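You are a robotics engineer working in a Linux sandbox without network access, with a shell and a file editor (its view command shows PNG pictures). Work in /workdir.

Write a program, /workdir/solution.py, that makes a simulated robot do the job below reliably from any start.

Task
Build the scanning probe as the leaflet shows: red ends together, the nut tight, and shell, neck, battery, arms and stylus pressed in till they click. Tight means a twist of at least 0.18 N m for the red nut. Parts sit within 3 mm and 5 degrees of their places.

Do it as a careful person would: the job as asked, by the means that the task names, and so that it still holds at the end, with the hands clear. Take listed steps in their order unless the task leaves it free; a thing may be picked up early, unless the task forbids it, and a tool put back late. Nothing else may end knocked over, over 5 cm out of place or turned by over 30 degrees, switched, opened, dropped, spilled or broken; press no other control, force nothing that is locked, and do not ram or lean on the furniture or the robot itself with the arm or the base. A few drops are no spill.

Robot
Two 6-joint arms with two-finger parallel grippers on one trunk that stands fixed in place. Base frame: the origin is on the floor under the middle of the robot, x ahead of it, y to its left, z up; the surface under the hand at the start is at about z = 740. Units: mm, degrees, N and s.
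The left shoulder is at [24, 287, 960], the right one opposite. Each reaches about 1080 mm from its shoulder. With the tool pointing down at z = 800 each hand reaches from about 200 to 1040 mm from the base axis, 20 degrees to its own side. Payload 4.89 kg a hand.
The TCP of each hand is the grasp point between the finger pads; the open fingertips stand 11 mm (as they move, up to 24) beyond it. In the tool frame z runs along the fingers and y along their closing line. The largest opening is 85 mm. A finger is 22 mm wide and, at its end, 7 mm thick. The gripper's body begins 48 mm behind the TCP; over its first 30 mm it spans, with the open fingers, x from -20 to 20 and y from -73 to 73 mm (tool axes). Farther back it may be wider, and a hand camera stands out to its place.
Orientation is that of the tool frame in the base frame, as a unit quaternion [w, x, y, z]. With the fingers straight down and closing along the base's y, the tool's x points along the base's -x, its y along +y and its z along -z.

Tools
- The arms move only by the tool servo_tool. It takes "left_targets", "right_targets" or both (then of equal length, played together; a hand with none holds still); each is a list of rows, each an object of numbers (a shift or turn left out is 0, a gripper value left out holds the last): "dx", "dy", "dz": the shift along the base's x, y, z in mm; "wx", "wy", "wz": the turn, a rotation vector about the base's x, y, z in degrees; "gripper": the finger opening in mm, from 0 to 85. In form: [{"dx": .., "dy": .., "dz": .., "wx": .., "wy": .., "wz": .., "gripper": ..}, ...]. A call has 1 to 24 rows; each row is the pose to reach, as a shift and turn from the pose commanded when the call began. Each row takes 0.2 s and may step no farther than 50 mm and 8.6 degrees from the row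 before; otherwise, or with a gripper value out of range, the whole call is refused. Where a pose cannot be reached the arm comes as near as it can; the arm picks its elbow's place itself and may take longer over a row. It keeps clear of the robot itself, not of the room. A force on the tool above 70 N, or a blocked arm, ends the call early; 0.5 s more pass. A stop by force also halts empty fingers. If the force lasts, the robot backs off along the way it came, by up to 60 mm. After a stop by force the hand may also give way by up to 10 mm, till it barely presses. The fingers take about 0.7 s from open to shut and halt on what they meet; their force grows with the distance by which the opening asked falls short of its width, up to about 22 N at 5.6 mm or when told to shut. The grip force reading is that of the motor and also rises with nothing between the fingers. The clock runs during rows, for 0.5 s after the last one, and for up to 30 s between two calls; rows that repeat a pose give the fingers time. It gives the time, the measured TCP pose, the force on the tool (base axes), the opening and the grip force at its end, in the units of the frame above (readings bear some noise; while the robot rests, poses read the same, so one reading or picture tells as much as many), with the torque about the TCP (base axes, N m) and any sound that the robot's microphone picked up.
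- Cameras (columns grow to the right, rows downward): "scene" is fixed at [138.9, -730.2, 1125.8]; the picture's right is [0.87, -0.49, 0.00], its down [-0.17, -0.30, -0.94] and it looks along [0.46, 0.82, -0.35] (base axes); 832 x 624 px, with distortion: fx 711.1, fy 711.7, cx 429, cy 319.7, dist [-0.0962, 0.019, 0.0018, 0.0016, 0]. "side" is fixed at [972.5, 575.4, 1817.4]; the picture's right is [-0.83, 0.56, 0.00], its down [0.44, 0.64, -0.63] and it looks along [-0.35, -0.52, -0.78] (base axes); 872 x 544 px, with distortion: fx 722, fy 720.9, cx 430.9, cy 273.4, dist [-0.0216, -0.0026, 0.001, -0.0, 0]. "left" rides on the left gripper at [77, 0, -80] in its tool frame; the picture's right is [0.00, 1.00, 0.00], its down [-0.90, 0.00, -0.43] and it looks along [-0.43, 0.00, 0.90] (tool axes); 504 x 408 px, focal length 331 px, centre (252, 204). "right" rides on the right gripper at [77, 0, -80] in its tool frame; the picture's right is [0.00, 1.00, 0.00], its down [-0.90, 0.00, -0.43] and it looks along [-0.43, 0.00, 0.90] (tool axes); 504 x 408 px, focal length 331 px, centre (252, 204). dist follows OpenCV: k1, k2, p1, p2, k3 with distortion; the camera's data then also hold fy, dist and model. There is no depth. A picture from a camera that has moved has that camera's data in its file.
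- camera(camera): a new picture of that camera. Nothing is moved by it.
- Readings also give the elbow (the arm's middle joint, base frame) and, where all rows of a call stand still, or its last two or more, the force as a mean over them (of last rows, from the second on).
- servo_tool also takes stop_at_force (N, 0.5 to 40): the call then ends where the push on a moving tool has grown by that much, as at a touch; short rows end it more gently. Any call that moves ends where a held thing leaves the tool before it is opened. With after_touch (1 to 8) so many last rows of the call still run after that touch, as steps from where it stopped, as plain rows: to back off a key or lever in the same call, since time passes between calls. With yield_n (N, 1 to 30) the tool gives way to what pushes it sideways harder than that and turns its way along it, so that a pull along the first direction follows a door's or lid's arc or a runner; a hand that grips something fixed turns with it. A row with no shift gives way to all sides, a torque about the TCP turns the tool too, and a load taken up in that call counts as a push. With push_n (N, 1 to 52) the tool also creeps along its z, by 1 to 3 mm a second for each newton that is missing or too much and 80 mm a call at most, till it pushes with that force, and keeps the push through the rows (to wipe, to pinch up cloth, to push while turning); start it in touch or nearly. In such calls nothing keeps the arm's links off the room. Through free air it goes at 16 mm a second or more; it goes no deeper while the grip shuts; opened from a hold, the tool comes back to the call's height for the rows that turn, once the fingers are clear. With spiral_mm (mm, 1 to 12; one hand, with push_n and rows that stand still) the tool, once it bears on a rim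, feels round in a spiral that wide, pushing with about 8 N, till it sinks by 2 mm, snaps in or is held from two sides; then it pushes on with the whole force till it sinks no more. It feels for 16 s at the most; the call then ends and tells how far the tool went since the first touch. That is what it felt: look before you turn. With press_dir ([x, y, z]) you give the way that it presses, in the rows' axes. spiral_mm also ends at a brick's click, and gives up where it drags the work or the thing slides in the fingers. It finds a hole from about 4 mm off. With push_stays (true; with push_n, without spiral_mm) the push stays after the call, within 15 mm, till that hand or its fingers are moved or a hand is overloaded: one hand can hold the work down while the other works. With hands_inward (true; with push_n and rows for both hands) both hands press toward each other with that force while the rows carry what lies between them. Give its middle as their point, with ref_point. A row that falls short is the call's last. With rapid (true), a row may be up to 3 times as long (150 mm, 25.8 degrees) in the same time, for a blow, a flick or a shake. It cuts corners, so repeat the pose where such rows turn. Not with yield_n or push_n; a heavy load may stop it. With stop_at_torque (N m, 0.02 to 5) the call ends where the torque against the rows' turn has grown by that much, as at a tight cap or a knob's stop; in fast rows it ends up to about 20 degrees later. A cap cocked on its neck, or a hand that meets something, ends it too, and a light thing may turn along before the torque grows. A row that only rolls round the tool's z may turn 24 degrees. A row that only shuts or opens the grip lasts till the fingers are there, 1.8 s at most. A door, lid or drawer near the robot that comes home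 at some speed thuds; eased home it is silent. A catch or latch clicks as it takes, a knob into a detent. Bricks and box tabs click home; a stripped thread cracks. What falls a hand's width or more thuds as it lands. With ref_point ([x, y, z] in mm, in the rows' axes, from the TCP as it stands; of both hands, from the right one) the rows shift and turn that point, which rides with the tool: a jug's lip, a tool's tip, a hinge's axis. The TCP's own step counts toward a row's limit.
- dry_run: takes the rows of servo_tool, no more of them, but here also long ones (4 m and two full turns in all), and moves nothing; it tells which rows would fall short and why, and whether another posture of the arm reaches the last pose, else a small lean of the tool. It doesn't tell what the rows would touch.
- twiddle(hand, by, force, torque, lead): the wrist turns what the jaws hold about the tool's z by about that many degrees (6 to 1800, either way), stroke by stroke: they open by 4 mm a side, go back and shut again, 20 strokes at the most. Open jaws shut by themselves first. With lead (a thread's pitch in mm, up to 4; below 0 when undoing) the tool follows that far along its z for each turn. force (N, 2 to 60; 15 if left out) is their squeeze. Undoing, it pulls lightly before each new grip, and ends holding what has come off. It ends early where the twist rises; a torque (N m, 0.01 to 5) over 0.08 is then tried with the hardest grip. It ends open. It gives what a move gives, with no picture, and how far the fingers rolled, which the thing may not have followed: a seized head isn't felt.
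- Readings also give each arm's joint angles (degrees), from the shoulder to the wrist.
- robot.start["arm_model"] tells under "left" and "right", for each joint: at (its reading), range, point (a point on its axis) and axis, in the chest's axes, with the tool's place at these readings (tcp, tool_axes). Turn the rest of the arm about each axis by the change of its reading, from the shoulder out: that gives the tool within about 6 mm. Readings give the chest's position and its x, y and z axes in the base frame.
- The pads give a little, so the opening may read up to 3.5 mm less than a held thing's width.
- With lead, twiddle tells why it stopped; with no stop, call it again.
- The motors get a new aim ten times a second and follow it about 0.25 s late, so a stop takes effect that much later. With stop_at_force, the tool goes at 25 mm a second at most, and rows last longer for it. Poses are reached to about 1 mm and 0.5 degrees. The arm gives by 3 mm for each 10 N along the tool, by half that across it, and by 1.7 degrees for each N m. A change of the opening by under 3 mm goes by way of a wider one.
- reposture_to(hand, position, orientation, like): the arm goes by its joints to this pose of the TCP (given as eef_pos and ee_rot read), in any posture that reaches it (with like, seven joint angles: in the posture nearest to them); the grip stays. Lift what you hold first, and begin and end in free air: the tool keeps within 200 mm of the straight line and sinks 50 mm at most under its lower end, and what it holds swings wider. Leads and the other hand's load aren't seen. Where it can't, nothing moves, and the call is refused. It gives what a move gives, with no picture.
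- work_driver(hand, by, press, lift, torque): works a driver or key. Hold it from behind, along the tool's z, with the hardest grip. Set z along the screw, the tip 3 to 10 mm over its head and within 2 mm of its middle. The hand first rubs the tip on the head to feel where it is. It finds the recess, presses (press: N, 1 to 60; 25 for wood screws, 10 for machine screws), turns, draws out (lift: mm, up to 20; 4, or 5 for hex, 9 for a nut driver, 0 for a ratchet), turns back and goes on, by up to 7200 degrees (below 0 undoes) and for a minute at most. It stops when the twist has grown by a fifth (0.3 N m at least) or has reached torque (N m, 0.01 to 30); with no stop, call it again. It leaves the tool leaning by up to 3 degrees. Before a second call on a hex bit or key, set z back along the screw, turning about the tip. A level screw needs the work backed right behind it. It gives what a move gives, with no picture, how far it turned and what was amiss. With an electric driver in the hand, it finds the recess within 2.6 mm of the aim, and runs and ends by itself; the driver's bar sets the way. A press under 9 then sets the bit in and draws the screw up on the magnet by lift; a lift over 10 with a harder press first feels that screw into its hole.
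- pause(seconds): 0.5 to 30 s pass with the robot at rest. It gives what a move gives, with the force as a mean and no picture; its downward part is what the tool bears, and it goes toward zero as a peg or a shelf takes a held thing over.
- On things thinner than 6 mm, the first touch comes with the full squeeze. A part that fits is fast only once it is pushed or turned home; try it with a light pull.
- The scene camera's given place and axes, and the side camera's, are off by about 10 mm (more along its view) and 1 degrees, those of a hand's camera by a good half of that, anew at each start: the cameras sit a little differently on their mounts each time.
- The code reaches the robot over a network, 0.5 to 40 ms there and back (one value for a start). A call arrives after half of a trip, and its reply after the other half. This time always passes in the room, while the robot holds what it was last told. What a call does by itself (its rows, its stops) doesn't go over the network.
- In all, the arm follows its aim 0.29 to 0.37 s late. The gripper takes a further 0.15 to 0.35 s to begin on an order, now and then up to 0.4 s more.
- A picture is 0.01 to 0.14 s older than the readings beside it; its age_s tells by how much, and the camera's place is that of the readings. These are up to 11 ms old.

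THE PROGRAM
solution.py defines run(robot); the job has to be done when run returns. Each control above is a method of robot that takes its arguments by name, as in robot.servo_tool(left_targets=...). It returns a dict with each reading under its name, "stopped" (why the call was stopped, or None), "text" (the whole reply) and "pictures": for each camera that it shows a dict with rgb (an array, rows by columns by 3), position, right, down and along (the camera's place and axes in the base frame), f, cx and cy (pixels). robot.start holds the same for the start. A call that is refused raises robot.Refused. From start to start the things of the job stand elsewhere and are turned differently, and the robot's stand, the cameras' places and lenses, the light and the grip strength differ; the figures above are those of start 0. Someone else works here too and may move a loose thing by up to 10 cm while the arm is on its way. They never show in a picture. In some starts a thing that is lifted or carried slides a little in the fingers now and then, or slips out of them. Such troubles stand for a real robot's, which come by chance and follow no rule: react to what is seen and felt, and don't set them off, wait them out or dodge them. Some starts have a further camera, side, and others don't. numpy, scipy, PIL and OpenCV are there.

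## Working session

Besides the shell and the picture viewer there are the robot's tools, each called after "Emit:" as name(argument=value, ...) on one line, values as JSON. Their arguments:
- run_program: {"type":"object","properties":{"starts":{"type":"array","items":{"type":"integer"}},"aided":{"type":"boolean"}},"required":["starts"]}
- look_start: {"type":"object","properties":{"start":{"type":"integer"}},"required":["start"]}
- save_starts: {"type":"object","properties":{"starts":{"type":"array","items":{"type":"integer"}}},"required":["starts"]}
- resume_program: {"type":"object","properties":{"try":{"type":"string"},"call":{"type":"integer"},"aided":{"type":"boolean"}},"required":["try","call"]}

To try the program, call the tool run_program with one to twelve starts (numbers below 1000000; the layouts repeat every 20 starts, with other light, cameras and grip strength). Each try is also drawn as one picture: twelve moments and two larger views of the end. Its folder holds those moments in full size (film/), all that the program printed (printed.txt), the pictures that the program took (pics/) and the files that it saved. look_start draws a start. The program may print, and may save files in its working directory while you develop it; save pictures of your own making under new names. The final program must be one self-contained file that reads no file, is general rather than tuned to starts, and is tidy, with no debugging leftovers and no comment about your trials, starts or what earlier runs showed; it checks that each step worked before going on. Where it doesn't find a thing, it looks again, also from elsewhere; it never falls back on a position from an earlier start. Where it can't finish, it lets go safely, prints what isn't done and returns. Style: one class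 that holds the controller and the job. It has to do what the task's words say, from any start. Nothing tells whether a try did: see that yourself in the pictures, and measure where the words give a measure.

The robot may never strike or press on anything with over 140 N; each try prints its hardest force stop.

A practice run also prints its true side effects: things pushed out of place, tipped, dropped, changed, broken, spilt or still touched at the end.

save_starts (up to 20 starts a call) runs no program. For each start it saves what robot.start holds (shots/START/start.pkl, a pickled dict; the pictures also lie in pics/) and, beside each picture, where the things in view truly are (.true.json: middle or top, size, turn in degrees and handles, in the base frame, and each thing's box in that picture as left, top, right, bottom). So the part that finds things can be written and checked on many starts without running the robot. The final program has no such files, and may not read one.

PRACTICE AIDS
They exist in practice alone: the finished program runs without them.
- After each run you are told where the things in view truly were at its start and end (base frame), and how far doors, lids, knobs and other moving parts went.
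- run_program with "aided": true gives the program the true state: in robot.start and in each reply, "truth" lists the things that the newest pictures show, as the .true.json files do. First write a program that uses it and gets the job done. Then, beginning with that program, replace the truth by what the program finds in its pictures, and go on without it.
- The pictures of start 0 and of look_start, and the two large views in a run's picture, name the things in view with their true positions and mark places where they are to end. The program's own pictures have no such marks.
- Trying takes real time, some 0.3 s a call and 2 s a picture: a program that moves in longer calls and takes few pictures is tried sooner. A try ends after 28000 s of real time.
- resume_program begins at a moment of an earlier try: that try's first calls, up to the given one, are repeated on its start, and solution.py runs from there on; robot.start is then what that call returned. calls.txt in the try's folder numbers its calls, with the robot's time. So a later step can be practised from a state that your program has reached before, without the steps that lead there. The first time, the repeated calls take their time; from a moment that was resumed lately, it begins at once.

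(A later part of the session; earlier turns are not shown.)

```bash
cd /workdir/dev; cat src/a_head.py src/c_class.py
```

```text
"""Builds the scanning probe of the leaflet, working from the two hand cameras and from touch.

Poses are 4 x 4 matrices in the base frame (mm, degrees). A part is modelled as a few convex
solids. It is found by matching the colours of that model and measured by matching its edges.
"""
import re
from itertools import product

import cv2
import numpy as np
from numpy.linalg import inv, norm
from scipy.spatial import cKDTree
from scipy.spatial.transform import Rotation

TABLE = 740.0
SIDE = {"left": 1, "right": -1}
UP = np.array([0.0, 0.0, 1.0])
LYING, ON_SIDE, UPSIDE_DOWN = (0, 90, 0), (90, 0, 0), (180, 0, 0)
STIFFNESS = 2.5  # N for each mm that the hand is held back from its aim
BARE, TAKEN, PLAIN, DARK, RED, BLUE, GREEN, YELLOW, ORANGE, ANY = range(1, 11)
SURE, LIKELY = 0.42, 0.25  # a search ends at the first score and fails under the second
STATIONS = (480, 330), (700, 330), (700, 110), (480, 110)  # whence each hand looks over its side of the table
FURTHER_STATIONS = (380, 20), (380, 460), (600, 220), (780, 220)
SHOULDERS = {hand: np.array([60, 420 * side, 960]) for hand, side in SIDE.items()}
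WRIST = (0, 0, -242)  # in the tool frame
CHART_CORNER, CHART_CELL, CHART_SHAPE = np.array([150.0, -700.0]), 2.5, (560, 400)

# How far a fit may shift and turn a pose, along and about x, y and z.
ON_TABLE = (5, 5, 0.05, 0.02, 0.02, 5)
UNTURNED = (5, 5, 0.05, 0.02, 0.02, 0.02)
UNTOUCHED = (1, 1, 0.05, 0.02, 0.02, 0.15)
PERCHED = (5, 5, 3, 6, 6, 5)
IN_FINGERS = (0.8, 0.5, 0.6, 0.2, 1.0, 0.5)
IN_SOCKET = (0.6, 0.6, 0.6, 1, 1, 1.5)
ON_PEG = (0.6, 0.6, 0.2, 0.02, 0.02, 1.5)


class Record:
    """A bundle of named values."""

    def __init__(self, **values):
        vars(self).update(values)


def pose(at=(0, 0, 0), spin=(0, 0, 0)):
    matrix = np.eye(4)
    matrix[:3, :3] = Rotation.from_rotvec(np.array(spin, float), degrees=True).as_matrix()
    matrix[:3, 3] = at
    return matrix


def turned(yaw, at=(0, 0, 0)):
    return pose(at, (0, 0, yaw))


def pointing(at, yaw, lean=0):
    """A tool pose with the fingers down; a lean below 0 tips the hand toward its camera's side."""
    return turned(yaw, at) @ pose(spin=(0, 180 + lean, 0))


def posed(stance):
    """The tool pose for a place, a lean about two level axes and a yaw."""
    return turned(stance[5], stance[:3]) @ pose(spin=(*stance[3:5], 0)) @ pose(spin=(0, 180, 0))


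def shifted(matrix, by):
    return pose(by) @ matrix


def at_level(matrix, level):
    return shifted(matrix, UP * (level - matrix[2, 3]))


def moved(matrix, points):
    return np.asarray(points) @ matrix[:3, :3].T + matrix[:3, 3]


def about(point, spin):
    """The motion that turns things round this point."""
    return pose(point, spin) @ pose(-np.asarray(point))


def levelled(matrix):
    """The pose, turned by the least that brings one of its axes upright."""
    axis = matrix[:3, np.abs(matrix[2, :3]).argmax()]
    hinge = np.cross(axis, UP) * np.sign(axis[2])
    return about(matrix[:3, 3], unit(hinge) * np.degrees(np.arcsin(norm(hinge)))) @ matrix


def spin_of(matrix):
    return Rotation.from_matrix(matrix[:3, :3]).as_rotvec(degrees=True)


def yaw_of(matrix):
    return np.degrees(np.arctan2(matrix[1, 0], matrix[0, 0]))


def apart(first, second):
    """The distance and the angle between two poses."""
    return norm(first[:3, 3] - second[:3, 3]), norm(spin_of(inv(first) @ second))


def wrapped(angle):
    return (angle + 180) % 360 - 180


def unit(vectors):
    return vectors / np.maximum(norm(vectors, axis=-1, keepdims=True), 1e-12)


def ramp(values, zero, one):
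    return np.clip((values - zero) / (one - zero), 0, 1)


def grid(xs, ys):
    return np.stack(np.meshgrid(xs, ys, indexing="ij"), -1).reshape(-1, 2)


def square(span, step):
    """Offsets on a square grid."""
    steps = np.arange(-span, span + 0.1, step)
    return grid(steps, steps)


def score(match):
    return match.score


def thinned(items, most):
    return items[np.linspace(0, len(items) - 1, min(len(items), most)).astype(int)]


def passing(solid, start, ways):
    """Which of the rays from start come near the solid."""
    return (ways @ (solid.middle - start)) ** 2 > norm(solid.middle - start) ** 2 - solid.radius ** 2


def finger_reach(width):
    """How far the fingertips stand beyond the TCP at this opening."""
    return 24 - 57 * (1 - np.sqrt(1 - (width / 114 - 0.1) ** 2))


def rectangle(length, width, corner=0.0):
    x, y, cut = length / 2, width / 2, max(corner, 0.01)
    half = np.array([(x, y - cut), (x - cut, y), (cut - x, y), (-x, y - cut)])
    return np.r_[half, -half]


def circle(radius):
    angles = np.radians(np.arange(0, 360, 15))
    return np.c_[np.cos(angles), np.sin(angles)] * radius * 1.005


def loft(sections, at=(0, 0, 0), spin=(0, 0, 0), top=PLAIN, side=ANY, shade=DARK, creases=()):
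    """A convex solid through (outline, height) sections; the edges of crease sections always show."""
    frame = pose(at, spin)
    rings = moved(frame, [np.c_[outline, np.full(len(outline), z)] for outline, z in sections])
    following = np.roll(rings, -1, 1)
    walls = unit(np.cross(following[1:] - rings[:-1], rings[1:] - following[:-1]))
    lid = np.broadcast_to(frame[:3, 2], rings[:1].shape)
    faces = np.r_[-lid, walls, lid]
    edges = np.stack([np.r_[rings, rings[:-1]], np.r_[following, rings[1:]],
                      np.r_[faces[:-1], walls], np.r_[faces[1:], np.roll(walls, 1, 1)]], 2)
    creased = np.zeros(edges.shape[:2], bool)
    creased[list(creases)] = True
    corners = rings.reshape(-1, 3)
    normals = np.r_[walls.reshape(-1, 3), -lid[0, :1], lid[0, :1]]
    return Record(corners=corners, edges=edges.reshape(-1, 4, 3), creased=creased.ravel(), normals=normals,
                  levels=(corners @ normals.T).max(0), middle=corners.mean(0),
                  radius=norm(corners - corners.mean(0), axis=1).max(), top=top, side=side, shade=shade)


def bevelled(outline, low, high, bevel, foot, **looks):
    sections = [(outline(0), low + foot), (outline(0), high - bevel)]
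    return loft([(outline(foot), low)] * (foot > 0) + sections + [(outline(bevel), high)] * (bevel > 0), **looks)


def box(length, width, low, high, bevel=0.0, foot=0.0, corner=0.0, **looks):
    return bevelled(lambda inset: rectangle(length - 2 * inset, width - 2 * inset, corner - inset),
                    low, high, bevel, foot, **looks)


def rod(radius, low, high, bevel=0.0, foot=0.0, **looks):
    return bevelled(lambda inset: circle(radius - inset), low, high, bevel, foot, **looks)


def decal(outline, height, **looks):
    return loft([(outline, height), (outline, height + 0.02)], **looks)


def cradle(rails, radius, width, height):
    """A pale stand for a lying rod: a plate with two rails across, each with a post on either side of the rod."""
    solids = [box(np.ptp(rails) + 10, width, -height, 4.3 - height, at=(np.mean(rails), 0, 0), shade=PLAIN)]
    for x in rails:
        solids += [box(5.5, width, 4.3 - height, -radius, at=(x, 0, 0), shade=PLAIN)]
        solids += [box(5, 4, -radius, 0, at=(x, side * (radius + 3), 0), shade=PLAIN) for side in (1, -1)]
    return solids


def fingers(opening):
    """The fingers and their links at this opening, in the tool frame."""
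    half, tip = opening / 2, finger_reach(opening)
    return [box(thick, out - half, -80, tip - back, at=(0, side * (out + half) / 2, 0)) for side in (1, -1)
            for thick, out, back in ((24, half + 9, 0), (29, half + 17, 18), (32, half + 40, 36), (40, 85, 52))]


def underside(opening):
    """Points all over what a hand, with its camera, turns toward the table."""
    solids = fingers(opening) + [box(90, 90, -100, -78), box(80, 56, -100, -58, at=(65, 0, 0))]
    points = []
    for solid in solids:
        low, high = solid.corners.min(0), solid.corners.max(0)
        spots = grid(*(np.linspace(low[axis], high[axis], int(high[axis] - low[axis]) // 7 + 2) for axis in (0, 1)))
        points.append(np.c_[spots, np.full(len(spots), high[2])])
    return np.concatenate(points)


def from_above(tips, width, yaws=(0,)):
    """Grasps with the fingertips this high over the part's underside."""
    return [Record(pose=pointing((0, 0, tips + finger_reach(width)), yaw), width=width) for yaw in yaws]


def from_behind(x, depth, width, lean):
    """A leaning grasp on a lying rod, with the fingers' lower corner at x and this far under the axis."""
    return [Record(pose=pointing((x, 0, -depth), 0, lean) @ pose((-11, 0, -finger_reach(width))), width=width)]


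def kind(solids, grasps, seats, depth, sides=1, clear=None, clicks=False, cue=None, rests=((0, 0, 0),),
         stand=(), way_in=-UP, peek=0, falls=()):
    """A kind of part: it looks alike from so many sides, meets its socket's rim depth short of its seat,
    is free of everything at clear, waits at rests (on a stand, if any) and can topple by the turns in falls."""
    return Record(solids=solids, grasps=grasps, seats=seats, depth=depth, sides=sides, clear=clear or depth,
                  clicks=clicks, cue=cue, rests=[pose(rest) for rest in rests], stand=list(stand),
                  way_in=np.array(way_in, float), peek=peek, falls=list(falls))


# Offsets at which a socket is tried, the nearest first.
FEELERS = [(radius * np.cos(angle), radius * np.sin(angle)) for radius, count in ((0, 1), (1, 6), (2, 9))
           for angle in np.linspace(0, 2 * np.pi, count, endpoint=False)]
PITCH, THREAD = 1.25, 6.5  # the nut's pitch, and how far over its seat it meets the thread
NECK_X, HUB_Z = -32.3, 123.6
HALF_HUB, ARM_Z = 22.9, HUB_Z + 11
SHELL_FROM_ABOVE, SHELL_FROM_THE_FRONT = pointing((50, 0, 64), 180), pointing((62, 0, 54), 180, -40)
KINDS = {
    "camera": kind(
        [box(30, 30, 0, 28.8, 1.4, 1.4, 1.4), rod(9, 28.8, 30.4, top=BLUE, side=BLUE),
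         decal(circle(10), -0.02, top=ANY)],
        from_above(12, 30), [pose((42.1, 0, 21.2))], 7, sides=4, cue=BLUE, falls=[ON_SIDE, UPSIDE_DOWN]),
    "board": kind(
        [box(4.1, 33.8, 0, 32, 0.6, 0.6, 0.6, top=GREEN, side=GREEN), box(4.5, 14, 13.8, 26, top=PLAIN),
         box(4.3, 30.5, 1, 7, top=YELLOW)],
        from_above(13, 4, [90]), [pose((0, 0, 21.2))], 9, sides=2, cue=GREEN, rests=[(0, 0, 4)],
        stand=[box(39.7, 47.9, -4, 0.9), box(11.2, 41.4, 0.9, 9.7, side=PLAIN)], falls=[LYING]),
    "shell": kind(
        [box(139.6, 55.4, 0, 43.9, 2.1), decal(rectangle(132, 48), -0.02, top=ANY),
         box(34.5, 34.5, 43.9, 51.5, at=(-32.5, 0, 0), creases=[1]),
         decal(rectangle(29.6, 29.6), 51.3, at=(-32.5, 0, 0)),
         box(55, 40.7, 43.9, 49.8, at=(35, 0, 0), top=ANY, creases=[1]),
         decal(rectangle(51, 35.7), 49.6, at=(35, 0, 0)),
         box(17.4, 24.1, 12.2, 36.3, 0.9, 0.9, 0.9, at=(76.5, 0, 0), top=RED, side=RED),
         decal(circle(4.4), 85.2, at=(0, 0, 24.3), spin=LYING, top=ANY)],
        from_above(15, 56, [0, 180]), [pose((0, 0, 16))], 5.3, clear=38, clicks=True, peek=70,
        falls=[ON_SIDE, (-90, 0, 0), (0, -90, 0), UPSIDE_DOWN]),
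    "stylus": kind(
        [rod(3, -9.6, 0, 0.8, spin=LYING),
         loft([(circle(2), -43.4), (circle(8.1), -37.5), (circle(8.4), -10.4), (circle(7.8), -9.6)], spin=LYING),
         rod(1.7, -76, -43.4, spin=LYING, top=ANY),
         loft([(circle(2.9 * np.cos(angle)), 2.9 * np.sin(angle) - 75.8) for angle in np.linspace(-1.2, 1.2, 5)],
              spin=LYING, top=RED, side=RED)],
        from_behind(-27.9, 3.5, 16, -39.5), [turned(180, (75.6, 0, 40.3))], 9.6, clicks=True, rests=[(30, 0, 24.2)],
        stand=cradle((-14, -34), 8.3, 37, 24.2), way_in=(1, 0, 0)),
    "arm": kind(
        [rod(3.9, -11.4, 0, 0.6, spin=LYING),
         loft([(circle(7.2), -22.9), (circle(9.1), -12.2), (circle(8.6), -11.4)], spin=LYING, top=DARK, side=DARK),
         rod(6.4, -71.7, -23.3, spin=LYING, top=DARK, side=DARK),
         rod(8.7, -91, -71.7, 1.2, 0.3, spin=LYING, top=TAKEN)]
        + [rod(4.9, 8, 9, at=(-82, 0, 0), spin=(roll, 0, 0), top=ANY) for roll in (0, 90, 180, 270)],
        from_behind(-52.7, 13, 14, -30),
        [turned(yaw, (NECK_X, 0, ARM_Z)) @ pose((11.4 - HALF_HUB, 0, 0)) for yaw in (270, 0, 90, 180)],
        11.4, clicks=True, rests=[(46, 50.3 * place, 23.4) for place in (1.5, 0.5, -0.5, -1.5)],
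        stand=cradle((-27.5, -66), 6.4, 50, 23.4), way_in=(1, 0, 0)),
    "nut": kind(
        [rod(13.5, 5.5, 16.8, 1, 1, top=RED, side=RED), decal(circle(4.2), 16.8, top=DARK),
         rod(8.4, 0, 5.5, 0, 0.9, top=ANY)],
        from_above(4, 27), [pose((NECK_X, 0, HUB_Z + 22))], 14.4, sides=12, cue=RED,
        falls=[ON_SIDE, (48, 0, 0), UPSIDE_DOWN]),
    "laser": kind(
        [rod(10.8, 0, 27.8, 0, 1.7, top=YELLOW, side=ANY), rod(10.7, 27.8, 30.3, top=RED, side=RED)],
        from_above(12, 22), [pose((-43, 0, 21.2))], 7, sides=12, cue=RED, falls=[ON_SIDE, UPSIDE_DOWN]),
    "base": kind(
        [box(140.2, 56.2, 0, 16.4, 0.8, 4.2, 3.4, top=ANY), box(131.1, 47.1, 16.4, 21.4, 1.5),
         rod(14.6, 21.4, 28.1, 0.6, at=(-43, 0, 0)), decal(circle(11.5), 27.9, at=(-43, 0, 0)),
         box(10.8, 41, 21.4, 30.3, creases=[1]), decal(rectangle(6.6, 36.3), 30.3),
         box(37, 37, 21.4, 28, at=(42.1, 0, 0)), decal(rectangle(32.6, 32.6), 27.8, at=(42.1, 0, 0))],
        from_above(3, 56, [0, 180]), [pose()], 0),
    "hub": kind(
        [box(45.6, 45.6, 0, 22.2, creases=[1]), decal(rectangle(11.7, 11.7), 22.2, top=DARK)]
        + [decal(circle(4.3), HALF_HUB, at=(0, 0, 10.9), spin=spin_of(turned(yaw) @ pose(spin=LYING)))
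           for yaw in (0, 90, 180, 270)],
        from_above(5, 46), [pose((NECK_X, 0, HUB_Z))], 20, sides=4, clear=38, falls=[ON_SIDE]),
    "battery": kind(
        [box(48.1, 34.2, 0, 26.8, 2.6, 1.3, 3.2),
         box(48.7, 34.9, 18, 21.6, corner=3.1, top=ANY, side=ORANGE, creases=[1])],
        from_above(10, 34), [pose((35, 0, 59.5))], 6, sides=2, clicks=True, falls=[ON_SIDE, LYING, UPSIDE_DOWN]),
    "neck": kind(
        [box(28.1, 28.1, 0, 10.8, 1.9, 1.9, 1.9, top=DARK, side=DARK), rod(14.3, 10.8, 64.7, 2.5, top=TAKEN, side=DARK),
         box(10.9, 10.9, 64.7, 84, 1, 0, 1, top=TAKEN), rod(3.8, 84, 100.5, 0.7)],
        from_above(66.5, 11), [pose((NECK_X, 0, 59.5))], 7.5, sides=4, clicks=True, cue=DARK, falls=[ON_SIDE]),
}
class ProbeBuilder:
    """The controller and the job."""

    def __init__(self, robot):
        self.robot, self.state = robot, robot.start
        self.mount = {hand: inv(self.tool(hand)) @ self.camera_pose(robot.start["pictures"][hand]) for hand in SIDE}
        self.mount_error = {hand: pose() for hand in SIDE}
        self.tint, self.sounds = {}, []
        self.loose, self.built, self.stands = [], [], []
        self.held, self.steadying = dict.fromkeys(SIDE), set()
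        self.aim = {hand: self.tool(hand) for hand in SIDE}
        self.fixtures, self.open_table = np.zeros(CHART_SHAPE, np.float32), np.ones(CHART_SHAPE)

    # ---- Readings ----

    def order(self, control, **arguments):
        """Calls one of the robot's controls; tells why it stopped early, if it did."""
        self.state = self.listen(getattr(self.robot, control)(**arguments))
        return self.state["stopped"]

    def listen(self, reply):
        self.sounds += re.findall(r"\w+", " ".join(re.findall(r"heard: (.*)", reply["text"])))
        return reply

    def tool(self, hand):
        w, x, y, z = self.state[hand + "_ee_rot"]
        return pose(self.state[hand + "_eef_pos"], Rotation.from_quat((x, y, z, w)).as_rotvec(degrees=True))

    def opening(self, hand):
        return self.state[hand + "_width"]

    def catches(self):
        """How many catches have been heard to take, less those heard to let go."""
        return self.sounds.count("snap") - self.sounds.count("pop")

    def force(self, hand):
        return np.array(self.state.get(hand + "_mean force") or self.state[hand + "_ft_force"], float)
```

```bash
cd /workdir/dev; cat src/b_see.py
```

```text
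    # ---- Pictures ----

    def look(self, hand):
        return self.view_of(hand, self.listen(self.robot.camera(camera=hand))["pictures"][hand])

    @staticmethod
    def camera_pose(picture):
        matrix = pose(picture["position"])
        left, _, right = np.linalg.svd(np.c_[picture["right"], picture["down"], picture["along"]])
        matrix[:3, :3] = left @ right
        return matrix

    def view_of(self, hand, picture):
        tool = self.tool(hand)
        return Record(hand=hand, camera=tool @ self.mount[hand], tool=tool, focal=picture["f"], colours=None,
                      centre=np.array([picture["cx"], picture["cy"]]) - 0.5,
                      sharp=cv2.GaussianBlur(picture["rgb"].astype(np.float32), (0, 0), 0.6),
                      fingers=Record(pose=tool, solids=fingers(self.opening(hand))))

    def eye(self, view):
        return view.camera @ self.mount_error[view.hand]

    def project(self, view, points):
        seen = moved(inv(self.eye(view)), points)
        return seen[..., :2] / np.maximum(seen[..., 2:], 5) * view.focal + view.centre

    @staticmethod
    def tones(view):
        """Brightness, blueness and greenness of each pixel, as logarithms."""
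        mix = np.float32([[1 / 3, 1 / 3, 1 / 3], [-1, 0, 1], [-0.5, 1, -0.5]])
        return np.log(view.sharp + 6) @ mix.T

    def learn_tint(self, hand, views):
        """Notes the table's colour as this hand's camera shows it."""
        tones = np.concatenate([self.tones(view)[::4, ::4, 1:].reshape(-1, 2) for view in views])
        self.tint[hand] = np.median(tones[np.abs(tones[:, 0] - np.percentile(tones[:, 0], 70)) < 0.08], 0)

    def colours(self, view):
        """How well each pixel shows each colour, judged against the table; the frame and fingers are unknown."""
        if view.colours is None:
            tones, tint = self.tones(view), self.tint[view.hand]
            blue, green = tones[..., 1] - tint[0], tones[..., 2] - tint[1]
            light = tones[..., 0] - np.percentile(tones[..., 0][np.abs(blue) <= max(0.06, np.abs(blue).min())], 60)
            maps = np.ones((ANY + 1,) + light.shape, np.float32)
            maps[BARE] = ramp(np.abs(blue), 0.2, 0.1) * ramp(np.abs(green), 0.12, 0.06) * ramp(light, -1.2, -0.8)
            maps[TAKEN] = 1 - maps[BARE]
            maps[PLAIN] = ramp(blue, -0.1, -0.2) * ramp(blue, -0.9, -0.7) * ramp(np.abs(green), 0.2, 0.1)
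            maps[DARK] = ramp(light, -0.3, -0.7)
            maps[RED] = cv2.dilate(ramp(blue, -0.6, -0.9) * ramp(green, -0.05, -0.15), None)
            maps[BLUE] = ramp(blue, 0.05, 0.2)
            maps[GREEN] = cv2.dilate(ramp(green, 0.08, 0.2) * ramp(blue, -0.9, -0.7), None)
            maps[YELLOW] = ramp(green, 0.05, 0.15) * ramp(blue, -0.6, -0.8)
            maps[ORANGE] = cv2.dilate(ramp(blue, -0.55, -0.85), np.ones((5, 5)))
            unknown = np.ones(light.shape, np.uint8)
            unknown[1:-1, 1:-1] = 0
            for solid in view.fingers.solids:
                self.paint(unknown, self.project(view, moved(view.tool, solid.corners)), 1)
            maps[:, unknown > 0] = 0.25
            view.colours = maps
        return view.colours

    def discount(self, view, bodies):
        """Lets known bodies pass for bare table in the picture, and their own colours count for half."""
        maps = self.colours(view)
        worth = np.ones_like(maps)
        for body in bodies:
            for solid in body.solids + body.stand:
                corners = moved(body.pose, solid.corners)
                if moved(inv(view.camera), corners)[:, 2].min() > 20:
                    self.paint(maps[BARE], self.project(view, corners), 1)
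                    for colour in {TAKEN, PLAIN, solid.top, solid.side, solid.shade} - {ANY}:
                        self.paint(worth[colour], self.project(view, corners), 0.5)
        maps *= worth

    @staticmethod
    def paint(image, points, value):
        cv2.fillConvexPoly(image, cv2.convexHull(np.int32(np.round(points * 4))), value, shift=2)

    @staticmethod
    def sample(image, pixels, *layer):
        columns = np.clip(np.rint(pixels[..., 0]).astype(int), 0, image.shape[-1] - 1)
        rows = np.clip(np.rint(pixels[..., 1]).astype(int), 0, image.shape[-2] - 1)
        return image[(*layer, rows, columns)]

    # ---- Finding things by their colours ----

    def surface(self, view, bodies, pixels):
        """The colour that the bodies should show at each pixel; faces that don't look up may mirror the table."""
        eye = self.eye(view)
        rays = np.c_[(pixels - view.centre) / view.focal, np.ones(len(pixels))] @ eye[:3, :3].T
        colours, depths = np.full(len(pixels), ANY), np.full(len(pixels), np.inf)
        for body in bodies:
            start, ways = moved(inv(body.pose), eye[:3, 3]), unit(rays) @ body.pose[:3, :3]
            for solid in body.solids + body.stand:
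                near = np.flatnonzero(passing(solid, start, ways))
                slopes = ways[near] @ solid.normals.T + 1e-9
                crossings = (solid.levels - solid.normals @ start) / slopes
                entries = np.where(slopes < 0, crossings, 0)
                hit = entries.max(1) < np.minimum(np.where(slopes > 0, crossings, np.inf).min(1), depths[near])
                upward = solid.normals[entries[hit].argmax(1)] @ body.pose[2, :3] > 0.75
                colours[near[hit]], depths[near[hit]] = np.where(upward, solid.top, solid.side), entries[hit].max(1)
        return colours

    def probes(self, view, bodies):
        """Pixels at which the bodies should show each colour, with a band of bare table round them."""
        solids = [moved(body.pose, solid.corners) for body in bodies for solid in body.solids + body.stand]
        cell = 1.5 * view.focal / norm(solids[0].mean(0) - view.camera[:3, 3])
        cells = self.project(view, np.concatenate(solids)) / cell
        origin = cells.min(0) - 6
        shape = np.zeros(np.clip(np.ptp(cells, axis=0)[::-1].astype(int) + 13, 1, 400), np.uint8)
        for outline in np.split(cells - origin, np.cumsum([len(corners) for corners in solids])[:-1]):
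            self.paint(shape, outline, 1)
        gap = cv2.distanceTransform(1 - shape, cv2.DIST_L2, 3)
        band, inside = ((np.argwhere(mask)[:, ::-1] + origin) * cell for mask in ((gap > 1.2) & (gap < 4), gap == 0))
        inside = thinned(inside, 400)
        colours = self.surface(view, bodies, inside)
        colours[(colours == ORANGE) & (cell < 1.7)] = ANY
        groups = {BARE: band, **{colour: inside[colours == colour] for colour in range(TAKEN, ANY)}}
        return {colour: thinned(group, 50) for colour, group in groups.items() if len(group)}

    def likeness(self, view, bodies, shifts=np.zeros((1, 2))):
        """How well the picture shows the bodies' colours, shifted by each of these steps in pixels."""
        logs, weights = np.zeros(len(shifts)), 0
        for colour, pixels in self.probes(view, bodies).items():
            hits = self.sample(self.colours(view), shifts[:, None] + pixels, colour).sum(1)
            weight = min(len(pixels) / 20, 1)
            logs, weights = logs + weight * np.log((hits + 1) / (len(pixels) + 1)), weights + weight
        return np.exp(2 * logs / max(weights, 2)) * (weights > 0)

    def buried(self, bodies, ground, spots=np.zeros((1, 2))):
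        """The share of the bodies' core that would lie under a chart's heights, shifted to each of the spots."""
        points = thinned(self.outline(bodies), 80)
        core = 0.65 * points + 0.35 * points.mean(0) + 4 * UP
        return (self.charted(ground, spots[:, None] + core[:, :2]) > core[:, 2] - TABLE).mean(1)

    def sweep(self, views, bodies, spots, yaws, ground=None):
        """The best of these places and turns, over the ground if given, for bodies that are given round the origin."""
        points = np.c_[spots, np.full(len(spots), TABLE + self.outline(bodies)[:, 2].max() - 8)]
        middle, scores = points.mean(0), np.ones((len(yaws), len(spots)))
        if ground is not None:
            scores *= [self.buried(self.placed(bodies, turned(yaw, UP * TABLE)), ground, spots) < 0.2 for yaw in yaws]
        for view in views:
            shifts = self.project(view, points) - self.project(view, middle)
            scores *= [self.likeness(view, self.placed(bodies, turned(yaw, (*middle[:2], TABLE))), shifts) for yaw in yaws]
        turn, spot = np.unravel_index(scores.argmax(), scores.shape)
        return Record(score=scores.max() ** (1 / len(views)), spot=spots[spot], yaw=yaws[turn], views=views, bodies=bodies)

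    def refine(self, rough, turn, others):
        """Narrows down a sweep's match, turned by so much more; rates it by its colours and its edges."""
        turns = rough.yaw + turn + (np.arange(-9, 10, 3) if self.sides(rough.bodies[0]) < 12 else np.zeros(1))
        fine = self.sweep(rough.views, rough.bodies, rough.spot + square(6, 1.5), turns)
        found = self.placed(rough.bodies, turned(fine.yaw, (*fine.spot, TABLE)))
        share = self.fit(rough.views, found, self.slack(found[0]), others=others, reaches=(4, 2))
        return Record(score=fine.score * share, bodies=found, views=rough.views)

    def promise(self, view, bodies):
        """Rates each pixel as the bodies' middle: in a patch of about their size, with their colours nearby."""
        maps, outline = self.colours(view), np.float32(self.outline(bodies)[:, :2])
        scale = view.focal / (view.camera[2, 3] - TABLE)
        size = scale * np.sqrt(cv2.contourArea(cv2.convexHull(outline)))
        upright, cue = self.upright(bodies[0]), bodies[0].kind.cue
        thing = maps[cue if cue and upright else TAKEN]
        inner, outer = (cv2.blur(cv2.blur(thing, span), span)
                        for span in ((int(0.7 * size) | 1,) * 2, (int(1.8 * size) | 1,) * 2))
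        rating = (inner - outer) * (maps[ANY] > 0.5)
        window = (int(2.4 * scale * norm(outline, axis=1).max()),) * 2
        for colour in {solid.side for solid in bodies[0].solids if upright} & {RED, BLUE, GREEN}:
            rating *= cv2.blur(np.float32(maps[colour] > 0.5), window) > 1e-6
        return rating

    def search(self, views, bodies, taken):
        """The likeliest pose, clear of the taken bodies, for bodies that are given round the origin."""
        outline, sides = self.outline(bodies), self.sides(bodies[0])
        radius, level = norm(outline[:, :2], axis=1).max(), TABLE + 0.7 * outline[:, 2].max()
        yaws = np.arange(0, 360 / sides, 30 if sides == 12 else np.clip(600 / radius, 15, 22.5))
        pitch = np.clip(radius / 12, 3, 6)
        spots = grid(np.arange(200, 1080, pitch), np.arange(-650, 650, pitch))
        spots = spots[~self.covered(taken, spots, 8) & (self.charted(self.open_table, spots) > 0)]
        patches = []
        for view in views:
            pixels = self.project(view, np.c_[spots, np.full(len(spots), level)])
            rating = self.sample(self.promise(view, bodies), pixels)
            while rating.max() > 0.03:
                distance = norm(spots - spots[rating.argmax()], axis=1)
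                patches.append((rating.max(), view, spots[distance < 12 + 0.4 * radius]))
                rating[distance < 12 + 0.8 * radius] = 0
        patches.sort(key=lambda patch: -patch[0])
        best, rough = Record(score=0.0, bodies=[]), []
        while patches and best.score < SURE:
            rough += [self.sweep([view], bodies, seeds, yaws) for _, view, seeds in patches[:24]]
            rough.sort(key=score, reverse=True)
            flips = (0, 180) if sides == 1 else (0,)
            best = max([best] + [self.refine(match, flip, taken) for match in rough[:4] for flip in flips], key=score)
            patches, rough = patches[24:], rough[4:]
        return best

    def make_out(self, views, body, spot, others):
        """How the body lies near this spot, on the table or on one of the others, as pictures from all sides show."""
        for view in views:
            self.discount(view, others)
        ground, spots, rough = self.relief(others, 0), spot + square(45, 3), []
        perches = np.arange(0, self.charted(ground, spots).max() + 1, 7)
        for lie in self.lies(body):
            yaws = np.arange(0, 360 / self.sides(lie), 15 if self.sides(lie) < 12 else 30)
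            for quarter in np.split(yaws, max(4 // self.sides(lie), 1)):
                matches = [self.sweep(views, self.placed([lie], pose(UP * perch)), spots, quarter, ground)
                           for perch in perches]
                rough += sorted(matches[1:], key=score)[-2:] + matches[:1]
        level = [self.refine(match, 0, others).bodies[0] for match in sorted(rough, key=score)[-16:]]
        matches = sorted((self.rate(views, lie, self.slack(lie), others, ground) for lie in level), key=score)
        for tilts, match in product(((0,), (-15, 15), (-30, 30)), matches[-3:]):
            if max(map(score, matches)) < SURE or not any(tilts):
                middle, axes = self.outline(match.bodies).mean(0), match.bodies[0].pose[:3, :3].T
                for spin in {tuple(tilt * axis) for tilt in tilts for axis in axes if abs(axis[2]) < 0.8}:
                    matches.append(self.rate(views, *self.placed(match.bodies, about(middle, spin)), PERCHED, others, ground))
        return max(matches, key=score)

    def rate(self, views, body, slack, others, ground):
        """Fits a fallen body and rates it by its edges, its colours and by how likely it is to lie like that."""
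        share = self.fit(views, [body], slack, pose(self.outline([body]).mean(0)), others,
                         (9, 6, 4, 3, 2) if slack is PERCHED else (2,))
        likeness = np.prod([self.likeness(view, [body]) for view in views]) ** (1 / len(views))
        odds = ramp(self.buried([body], ground)[0], 0.3, 0.05) * 0.85 ** ((slack is PERCHED) + (not self.upright(body)))
        return Record(score=share * likeness * odds, bodies=[body])

    def refind(self, view, bodies, others, span):
        """Moves the bodies, as one, to where the picture shows them within span; returns how well it does."""
        sides, here = self.sides(bodies[0]), pose((*self.middle(bodies), TABLE))
        near = self.sweep([view], self.placed(bodies, inv(here)), here[:2, 3] + square(span, max(1.5, span / 16)),
                          range(-8, 9, 4) if sides < 12 else [0])
        turns = range(0, 90, 10) if (bodies[0].name, sides) == ("neck", 4) else {0, near.yaw}
        motions = [turned(turn, (*near.spot, TABLE)) @ inv(here) for turn in turns]
        return self.fit_best([view], bodies, motions, self.slack(bodies[0]), others, here, 1) * np.sqrt(near.score)

    @staticmethod
    def body(name, at, on_stand=False):
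        return Record(name=name, kind=KINDS[name], solids=KINDS[name].solids, pose=at,
                      stand=KINDS[name].stand if on_stand else [], astray=False, haunts=[], way=None, home=None)

    @staticmethod
    def upright(body):
        return body.pose[2, 2] > 0.9

    @staticmethod
    def sides(body):
        """From how many sides the body looks alike as it lies."""
        return body.kind.sides if abs(body.pose[2, 2]) > 0.9 else 1

    def slack(self, body):
        return ON_TABLE if self.sides(body) < 12 else UNTURNED

    def lies(self, body):
        """The body round the origin, in each way that it can come to rest."""
        return [self.body(body.name, self.resting(body, pose(spin=spin))) for spin in [(0, 0, 0)] + body.kind.falls]

    @staticmethod
    def resting(body, turn):
        """The pose in which the body, turned like this, rests with its middle over the origin."""
        corners = moved(turn, np.concatenate([solid.corners for solid in body.solids]))
        return shifted(turn, -(corners.min(0) + np.ptp(corners, axis=0) * (0.5, 0.5, 0)))

    @staticmethod
    def placed(bodies, motion):
        return [Record(**{**vars(body), "pose": motion @ body.pose}) for body in bodies]

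    @staticmethod
    def outline(bodies):
        """Points along all edges of the bodies and their stands."""
        points = [np.zeros((0, 3))]
        for body in bodies:
            ends = np.concatenate([solid.edges[:, :2] for solid in body.solids + body.stand])
            long = ends[norm(ends[:, 1] - ends[:, 0], axis=1) > 10]
            between = np.linspace(long[:, 0], long[:, 1], 12).reshape(-1, 3)
            points.append(moved(body.pose, np.r_[ends[::3, 0], between]))
        return np.concatenate(points)

    def middle(self, bodies):
        points = self.outline(bodies)[:, :2]
        return (points.min(0) + points.max(0)) / 2

    def covered(self, bodies, spots, margin):
        """Which of the spots on the table lie under one of the bodies."""
        under = np.zeros(len(spots), bool)
        for body in bodies:
            hull = cv2.convexHull(np.float32(self.outline([body])[:, :2]))
            low, high = hull.min((0, 1)) - margin, hull.max((0, 1)) + margin
            for index in np.flatnonzero(((spots > low) & (spots < high)).all(1)):
                under[index] |= cv2.pointPolygonTest(hull, tuple(map(float, spots[index])), True) > -margin
        return under

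    # ---- Measuring things by their edges ----

    def hidden(self, body, points, eye, inset):
        """Which of the points the body hides from the eye, with its solids shrunk by inset."""
        points, eye = moved(inv(body.pose), points), moved(inv(body.pose), eye)
        rays, hides = unit(points - eye), np.zeros(len(points), bool)
        for solid in body.solids + getattr(body, "stand", []):
            near = ~hides & passing(solid, eye, rays)
            here = points[near] @ solid.normals.T - solid.levels + inset
            there = solid.normals @ eye - solid.levels + inset
            cross = here / np.where(np.abs(here - there) < 1e-9, 1e-9, here - there)
            enter = np.where(here > 0, np.where(there > 0, 2, cross), 0).max(1)
            hides[near] = enter < np.where((there > 0) & (here <= 0), cross, 1).min(1)
        return hides

    def trace(self, view, body, others):
        """Points, three pixels apart, on the body's edges that the picture should show."""
        eye = self.eye(view)[:3, 3]
        edges = np.concatenate([solid.edges for solid in body.solids])
        facing = np.einsum("efk,ek->ef", edges[:, 2:], moved(inv(body.pose), eye) - edges[:, 0]) > 0
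        creased = np.concatenate([solid.creased for solid in body.solids])
        ends = edges[(facing[:, 0] != facing[:, 1]) | (creased & facing[:, 0]), :2]
        runs = np.diff(self.project(view, moved(body.pose, ends)), axis=1)[:, 0]
        lengths = np.minimum(norm(runs, axis=1), 600)
        stations = np.arange(1.5, lengths.sum(), 3)
        edge = np.searchsorted(np.cumsum(lengths), stations)
        back = ((np.cumsum(lengths)[edge] - stations) / lengths[edge])[:, None]
        points = ends[edge, 0] * back + ends[edge, 1] * (1 - back)
        world = moved(body.pose, points)
        pixels = self.project(view, world)
        seen = ((pixels > 4) & (pixels < 2 * view.centre - 4)).all(1)
        for other in [view.fingers] + others + [body]:
            seen[seen] = ~self.hidden(other, world[seen], eye, 0.25 if other is body else -0.7)
        return Record(view=view, body=body, points=points[seen], pixels=pixels[seen], along=unit(runs[edge[seen]]))

    @staticmethod
    def snap(trace, reach):
        """Finds, across each traced point, the nearest strong edge within reach pixels."""
        trace.across = trace.along[:, ::-1] * (-1, 1)
        offsets = np.arange(-reach - 1, reach + 1.01, 0.25)
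        line = trace.pixels[:, None] + offsets[:, None] * trace.across[:, None]
        profile = np.mean([cv2.remap(trace.view.sharp, np.float32(line + aside * trace.along[:, None]), None,
                                     cv2.INTER_CUBIC, borderMode=cv2.BORDER_REPLICATE) for aside in (-1, 0, 1)], 0)
        slope, offsets = norm(profile[:, 4:] - profile[:, :-4], axis=2), offsets[3:-3]
        before, here, after = slope[:, :-2], slope[:, 1:-1], slope[:, 2:]
        merit = ((here >= before) & (here > after)) * here * np.exp(-(1.06 * offsets / reach) ** 2)
        peak = np.arange(len(merit)), merit.argmax(1)
        bend = np.minimum(before[peak] - 2 * here[peak] + after[peak], -1e-6)
        trace.offset = offsets[peak[1]] + 0.25 * np.clip(0.5 * (before[peak] - after[peak]) / bend, -1, 1)
        contrast = here[peak] / np.sqrt(np.maximum(profile.mean((1, 2)), 25) / 100)
        trace.weight = ramp(contrast, 4, 16) * (merit[peak] > 0)
        trace.found = trace.pixels + trace.offset[:, None] * trace.across
        return trace

    def measure(self, views, bodies, others, reach):
        traces = [self.trace(view, body, [other for other in bodies + others if other is not body])
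                  for view in views for body in bodies]
        return [self.snap(trace, reach) for trace in traces if len(trace.points)]

    def residuals(self, trace, frame):
        """How far the found edges lie off the model, and how that grows as the body or the camera moves."""
        eye, world = self.eye(trace.view), moved(trace.body.pose, trace.points)
        seen = moved(inv(eye), world)
        slant = (seen[:, :2] / seen[:, 2:] * trace.across).sum(1)
        by_seen = np.c_[trace.across, -slant] * trace.view.focal / seen[:, 2:]
        by_frame = by_seen @ eye[:3, :3].T @ frame[:3, :3]
        by_body = np.c_[by_frame, np.radians(np.cross(moved(inv(frame), world), by_frame))]
        by_camera = np.c_[-by_seen, np.radians(np.cross(by_seen, seen))]
        return ((self.project(trace.view, world) - trace.found) * trace.across).sum(1), by_body, by_camera

    @staticmethod
    def trust(trace, errors, scale):
        weights = trace.weight / (1 + (errors / scale) ** 2) ** 2
        return weights / (1 + weights.sum() / 150)

    def fit(self, views, bodies, slack=ON_TABLE, frame=None, others=(), reaches=(6, 3, 2)):
        """Moves the bodies, as one, onto their edges; returns the share of those that the pictures bear out."""
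        frame = pose(bodies[0].pose[:3, 3]) if frame is None else frame
        starts, change, prior = [body.pose for body in bodies], np.zeros(6), np.array(slack, float) ** -2
        for reach in reaches:
            traces = self.measure(views, bodies, list(others), reach)
            for scale in (reach / 2, reach / 3, reach / 4):
                curvature, slope = np.diag(prior), prior * change
                for trace in traces:
                    errors, growth, _ = self.residuals(trace, frame)
                    weighted = growth.T * self.trust(trace, errors, scale)
                    curvature, slope = curvature + weighted @ growth, slope + weighted @ errors
                change = change - np.linalg.solve(curvature, slope)
                for body, start in zip(bodies, starts):
                    body.pose = frame @ pose(change[:3], change[3:]) @ inv(frame) @ start
        hits = sum(((trace.weight > 0.3) & (np.abs(self.residuals(trace, frame)[0]) < 0.8)).sum() for trace in traces)
        return hits / (sum(len(trace.points) for trace in traces) + 10)

    def fit_best(self, views, bodies, motions, slack, others=(), frame=None, favour=1.15):
        """Fits the bodies from where they are, which is favoured, and after each motion; keeps the best fit."""
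        tries = [self.placed(bodies, motion) for motion in [pose()] + motions]
        shares = [self.fit(views, found, slack, frame, others) for found in tries]
        best = np.argmax([favour * shares[0]] + shares[1:])
        if shares[best] > LIKELY:
            for body, found in zip(bodies, tries[best]):
                body.pose = found.pose
        return shares[best]

    def adjust_mount(self, hand, traces):
        """Finds the camera's true place on the hand, and those of the traced bodies, from all traces together."""
        bodies = list({id(trace.body): trace.body for trace in traces}.values())
        columns = {id(body): 6 + 6 * index + np.arange(6) for index, body in enumerate(bodies)}
        prior = np.r_[(5, 5, 8, 1, 1, 1), np.tile(ON_TABLE, len(bodies))] ** -2.0
        for scale in (30, 10, 3, 1, 0.6, 0.6):
            curvature, slope = np.diag(prior), np.zeros(len(prior))
            for trace in traces:
                errors, by_body, by_camera = self.residuals(trace, pose(trace.body.pose[:3, 3]))
                growth, index = np.c_[by_camera, by_body], np.r_[:6, columns[id(trace.body)]]
                weighted = growth.T * self.trust(trace, errors, scale)
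                curvature[np.ix_(index, index)] += weighted @ growth
                slope[index] += weighted @ errors
            change = -np.linalg.solve(curvature, slope)
            self.mount_error[hand] = self.mount_error[hand] @ pose(change[:3], change[3:6])
            for body in bodies:
                shift, spin = change[columns[id(body)]].reshape(2, 3)
                body.pose = pose(body.pose[:3, 3] + shift * (1, 1, 0), spin * UP) @ pose(-body.pose[:3, 3]) @ body.pose
```

```bash
cd /workdir/dev; cat src/d_move.py src/f_run.py
```

```text
    # ---- Room to move ----

    def chart_table(self, views):
        """Charts the bare table, and guesses a height for all else that isn't a known part."""
        spots = CHART_CORNER + CHART_CELL * np.indices(CHART_SHAPE)[::-1].reshape(2, -1).T
        points = np.c_[spots, np.full(len(spots), TABLE)]
        bare = np.max([self.sample(self.colours(view), self.project(view, points), BARE) for view in views], 0) > 0.5
        known = self.relief(self.loose + self.stands, 25) > 0
        other = cv2.morphologyEx(np.uint8(~bare.reshape(CHART_SHAPE) & ~known), cv2.MORPH_OPEN, np.ones((7, 7)))
        self.open_table = CHART_CELL * cv2.distanceTransform(1 - other, cv2.DIST_L2, 5)
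        standing = np.uint8((other > 0) & (np.cumsum(1 - other, 1) > 20))
        inside = CHART_CELL * cv2.distanceTransform(standing, cv2.DIST_L2, 5)
        self.fixtures = np.minimum(30 * standing + 1.7 * inside, 280).astype(np.float32)

    def relief(self, bodies, margin):
        """A chart of the heights over the table of the fixtures and these bodies, each spread by margin."""
        heights = np.zeros(CHART_SHAPE, np.float32)
        solids = [moved(body.pose, solid.corners) for body in bodies for solid in body.solids + body.stand]
        for corners in sorted(solids, key=lambda corners: corners[:, 2].max()):
            self.paint(heights, (corners[:, :2] - CHART_CORNER) / CHART_CELL, corners[:, 2].max() - TABLE)
        disc = cv2.getStructuringElement(cv2.MORPH_ELLIPSE, (2 * int(margin / CHART_CELL) + 1,) * 2)
        return cv2.dilate(np.maximum(heights, self.fixtures), disc)

    def charted(self, chart, points):
        return self.sample(chart, (points[..., :2] - CHART_CORNER) / CHART_CELL)

    def things(self, *but):
        """All known bodies that rest somewhere."""
        return [body for body in self.loose + self.built + self.stands
                if not any(body is other for other in but + tuple(self.held.values()))]

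    @staticmethod
    def arm_span(hand, tool):
        """The yaw that leaves the wrist in the middle of its range, and how much reach the arm has to spare."""
        wrist = moved(tool, WRIST)
        x, y, z = wrist - SHOULDERS[hand]
        out = max(np.hypot(x, y), 135)
        middle = np.degrees(np.arctan2(y, x) + SIDE[hand] * np.arcsin(134 / out))
        link = 100 * unit(np.array([-tool[2, 2], turned(middle)[:, 0] @ tool[:, 2]]))
        ahead, up = (np.sqrt(out ** 2 - 134 ** 2), z) - link
        stretch, height = np.hypot(ahead, up), wrist[2] - link[1] - TABLE
        return middle, min(816 - stretch, stretch - 150, out - 245, height - 80, wrist[0] - 190)

    def stance(self, hand, tool):
        """A pose as place, lean and yaw, with the yaw counted the way round that the wrist allows."""
        upright, middle = tool @ pose(spin=(0, 180, 0)), self.arm_span(hand, tool)[0]
        _, _, z, w = Rotation.from_matrix(upright[:3, :3]).as_quat()
        yaw = middle + wrapped(2 * np.degrees(np.arctan2(z, w)) - middle)
        return np.r_[tool[:3, 3], spin_of(turned(-yaw) @ upright)[:2], yaw]

    def reliefs(self, *but):
        """Charts of all that is in the way of a hand, with ever wider margins."""
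        others = [other for other in self.things(*but) if not any(other.solids is body.stand for body in but)]
        return [self.relief(others, margin) for margin in (0, 5, 10, 15, 20)]

    def ease(self, hand, tool, points, reliefs):
        """Rates a pose by the least that it has to spare: in room round the hand, in reach and at the wrist."""
        middle, reach = self.arm_span(hand, tool)
        twist = abs(self.stance(hand, tool)[5] - middle)
        points = moved(tool, points)
        room = 5 * sum((points[:, 2] - TABLE > self.charted(relief, points)).all() for relief in reliefs)
        across = max(-SIDE[hand] * tool[1, 3], 0)
        return min(room, (168 - twist) / 2, reach / 2) - twist / 60 - across / 50

    # ---- Moving ----

    def follow(self, hand, poses, gripper=None, **options):
        """Plays one row for each pose; tells why the robot stopped early, if it did."""
        origin, rows = self.aim[hand], []
        for target in poses:
            values = np.r_[target[:3, 3] - origin[:3, 3], spin_of(target @ inv(origin))].tolist()
            rows.append(dict(zip(("dx", "dy", "dz", "wx", "wy", "wz"), values)))
            if gripper is not None:
                rows[-1]["gripper"] = float(np.clip(gripper, 0, 85))
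        stopped = self.order("servo_tool", **{hand + "_targets": rows}, **options)
        tool, body = self.tool(hand), self.held[hand]
        if stopped or "out of reach" in self.state["text"] or apart(tool, poses[-1])[0] > 12:
            self.aim = {side: self.tool(side) for side in SIDE}
        else:
            self.aim[hand] = poses[-1]
        if body:
            body.pose = tool @ body.grip
            if self.opening(hand) < body.width - 2.5 or "left the tool" in (stopped or ""):
                raise RuntimeError(f"the {body.name} has slipped")
        return stopped

    def route(self, hand, goal, shares):
        start, end = self.stance(hand, self.aim[hand]), self.stance(hand, goal)
        return [posed(start + share * (end - start)) for share in shares]

    def glide(self, hand, goal, gripper=None, leeway=8):
        """Moves straight to the goal through free air, easing in and out."""
        way = self.stance(hand, goal) - self.stance(hand, self.aim[hand])
        steps = max(norm(way[:3]) / 42, (norm(way[3:5]) + abs(way[5])) / 7.8, 0.1)
        legs = int(np.ceil(steps / 20.5))
        rows = np.arange(int(np.ceil(steps / legs)) + 2)
        speeds = np.minimum(np.minimum(rows + 1, rows[::-1] + 1), 3)
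        for stop in self.route(hand, goal, np.arange(1, legs + 1) / legs):
            if self.follow(hand, self.route(hand, stop, np.r_[np.cumsum(speeds) / speeds.sum(), 1]), gripper):
                raise RuntimeError(f"the {hand} hand was stopped: {self.state['stopped']}")
            distance, angle = apart(self.tool(hand), stop)
            if distance > leeway or angle > 8:
                raise RuntimeError(f"the {hand} hand can't reach {stop[:3, 3].round()}")
            self.aim[hand] = self.route(hand, self.tool(hand), [0.25])[0]

    def creep(self, hand, goal, guard, step=3.0, gripper=None):
        """Moves slowly to the goal; tells whether a push of guard N stopped it."""
        rows = int(np.clip(np.ceil(apart(self.aim[hand], goal)[0] / step), 1, 21))
        return self.follow(hand, self.route(hand, goal, np.r_[np.arange(1, rows + 1) / rows, 1, 1]), gripper,
                           stop_at_force=guard)

    def grip(self, hand, opening):
        self.follow(hand, [self.aim[hand]], opening)

    def travel(self, hand, goal, gripper=None):
        """Goes to the goal round the shoulder and over all else; a load is kept low for as long as it can be."""
        load, tools = self.held[hand], self.route(hand, goal, np.linspace(0, 1, 31))
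        outs = [norm((moved(tool, WRIST) - SHOULDERS[hand])[:2]) for tool in tools]
        if min(outs) + 2 < min(outs[0], outs[-1], 280):
            self.travel(hand, shifted(tools[np.argmin(outs)], (100, 0, 0)), gripper)
            tools = self.route(hand, goal, np.linspace(0, 1, 31))
        gripper = None if load else gripper
        points = underside(max(self.opening(hand), gripper or 0))
        if load:
            points = np.r_[points, self.outline([self.body(load.name, load.grip)])]
        relief = self.relief(self.things(), 20)
        carried = np.array([moved(tool, points) - UP * tool[2, 3] for tool in tools])
        levels = np.maximum.accumulate((TABLE + 20 + self.charted(relief, carried) - carried[..., 2]).max(1))
        gains = [norm(tool[:2, 3] - tools[0][:2, 3]) * (max(levels[-1], goal[2, 3]) - level)
                 for tool, level in zip(tools, levels)]
        legs = [(goal, levels[-1])]
        if load and max(gains) > 4000:
            legs.insert(0, (at_level(tools[np.argmax(gains)], TABLE), levels[np.argmax(gains)]))
        for end, level in legs:
            if level > self.aim[hand][2, 3] + 4:
                self.glide(hand, at_level(self.aim[hand], level), leeway=50)
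            if level > end[2, 3] + 4:
                self.glide(hand, at_level(end, level), gripper, leeway=50)
        self.glide(hand, goal, gripper)

    def park(self, hand):
        goal = pointing((420, 480 * SIDE[hand], 1020), 0)
        if hand not in self.steadying and apart(self.tool(hand), goal)[0] > 20:
            self.travel(hand, goal, 85)

    def make_way_for(self, hand):
        self.park("left" if hand == "right" else "right")
def run(robot):
    ProbeBuilder(robot).build()
```

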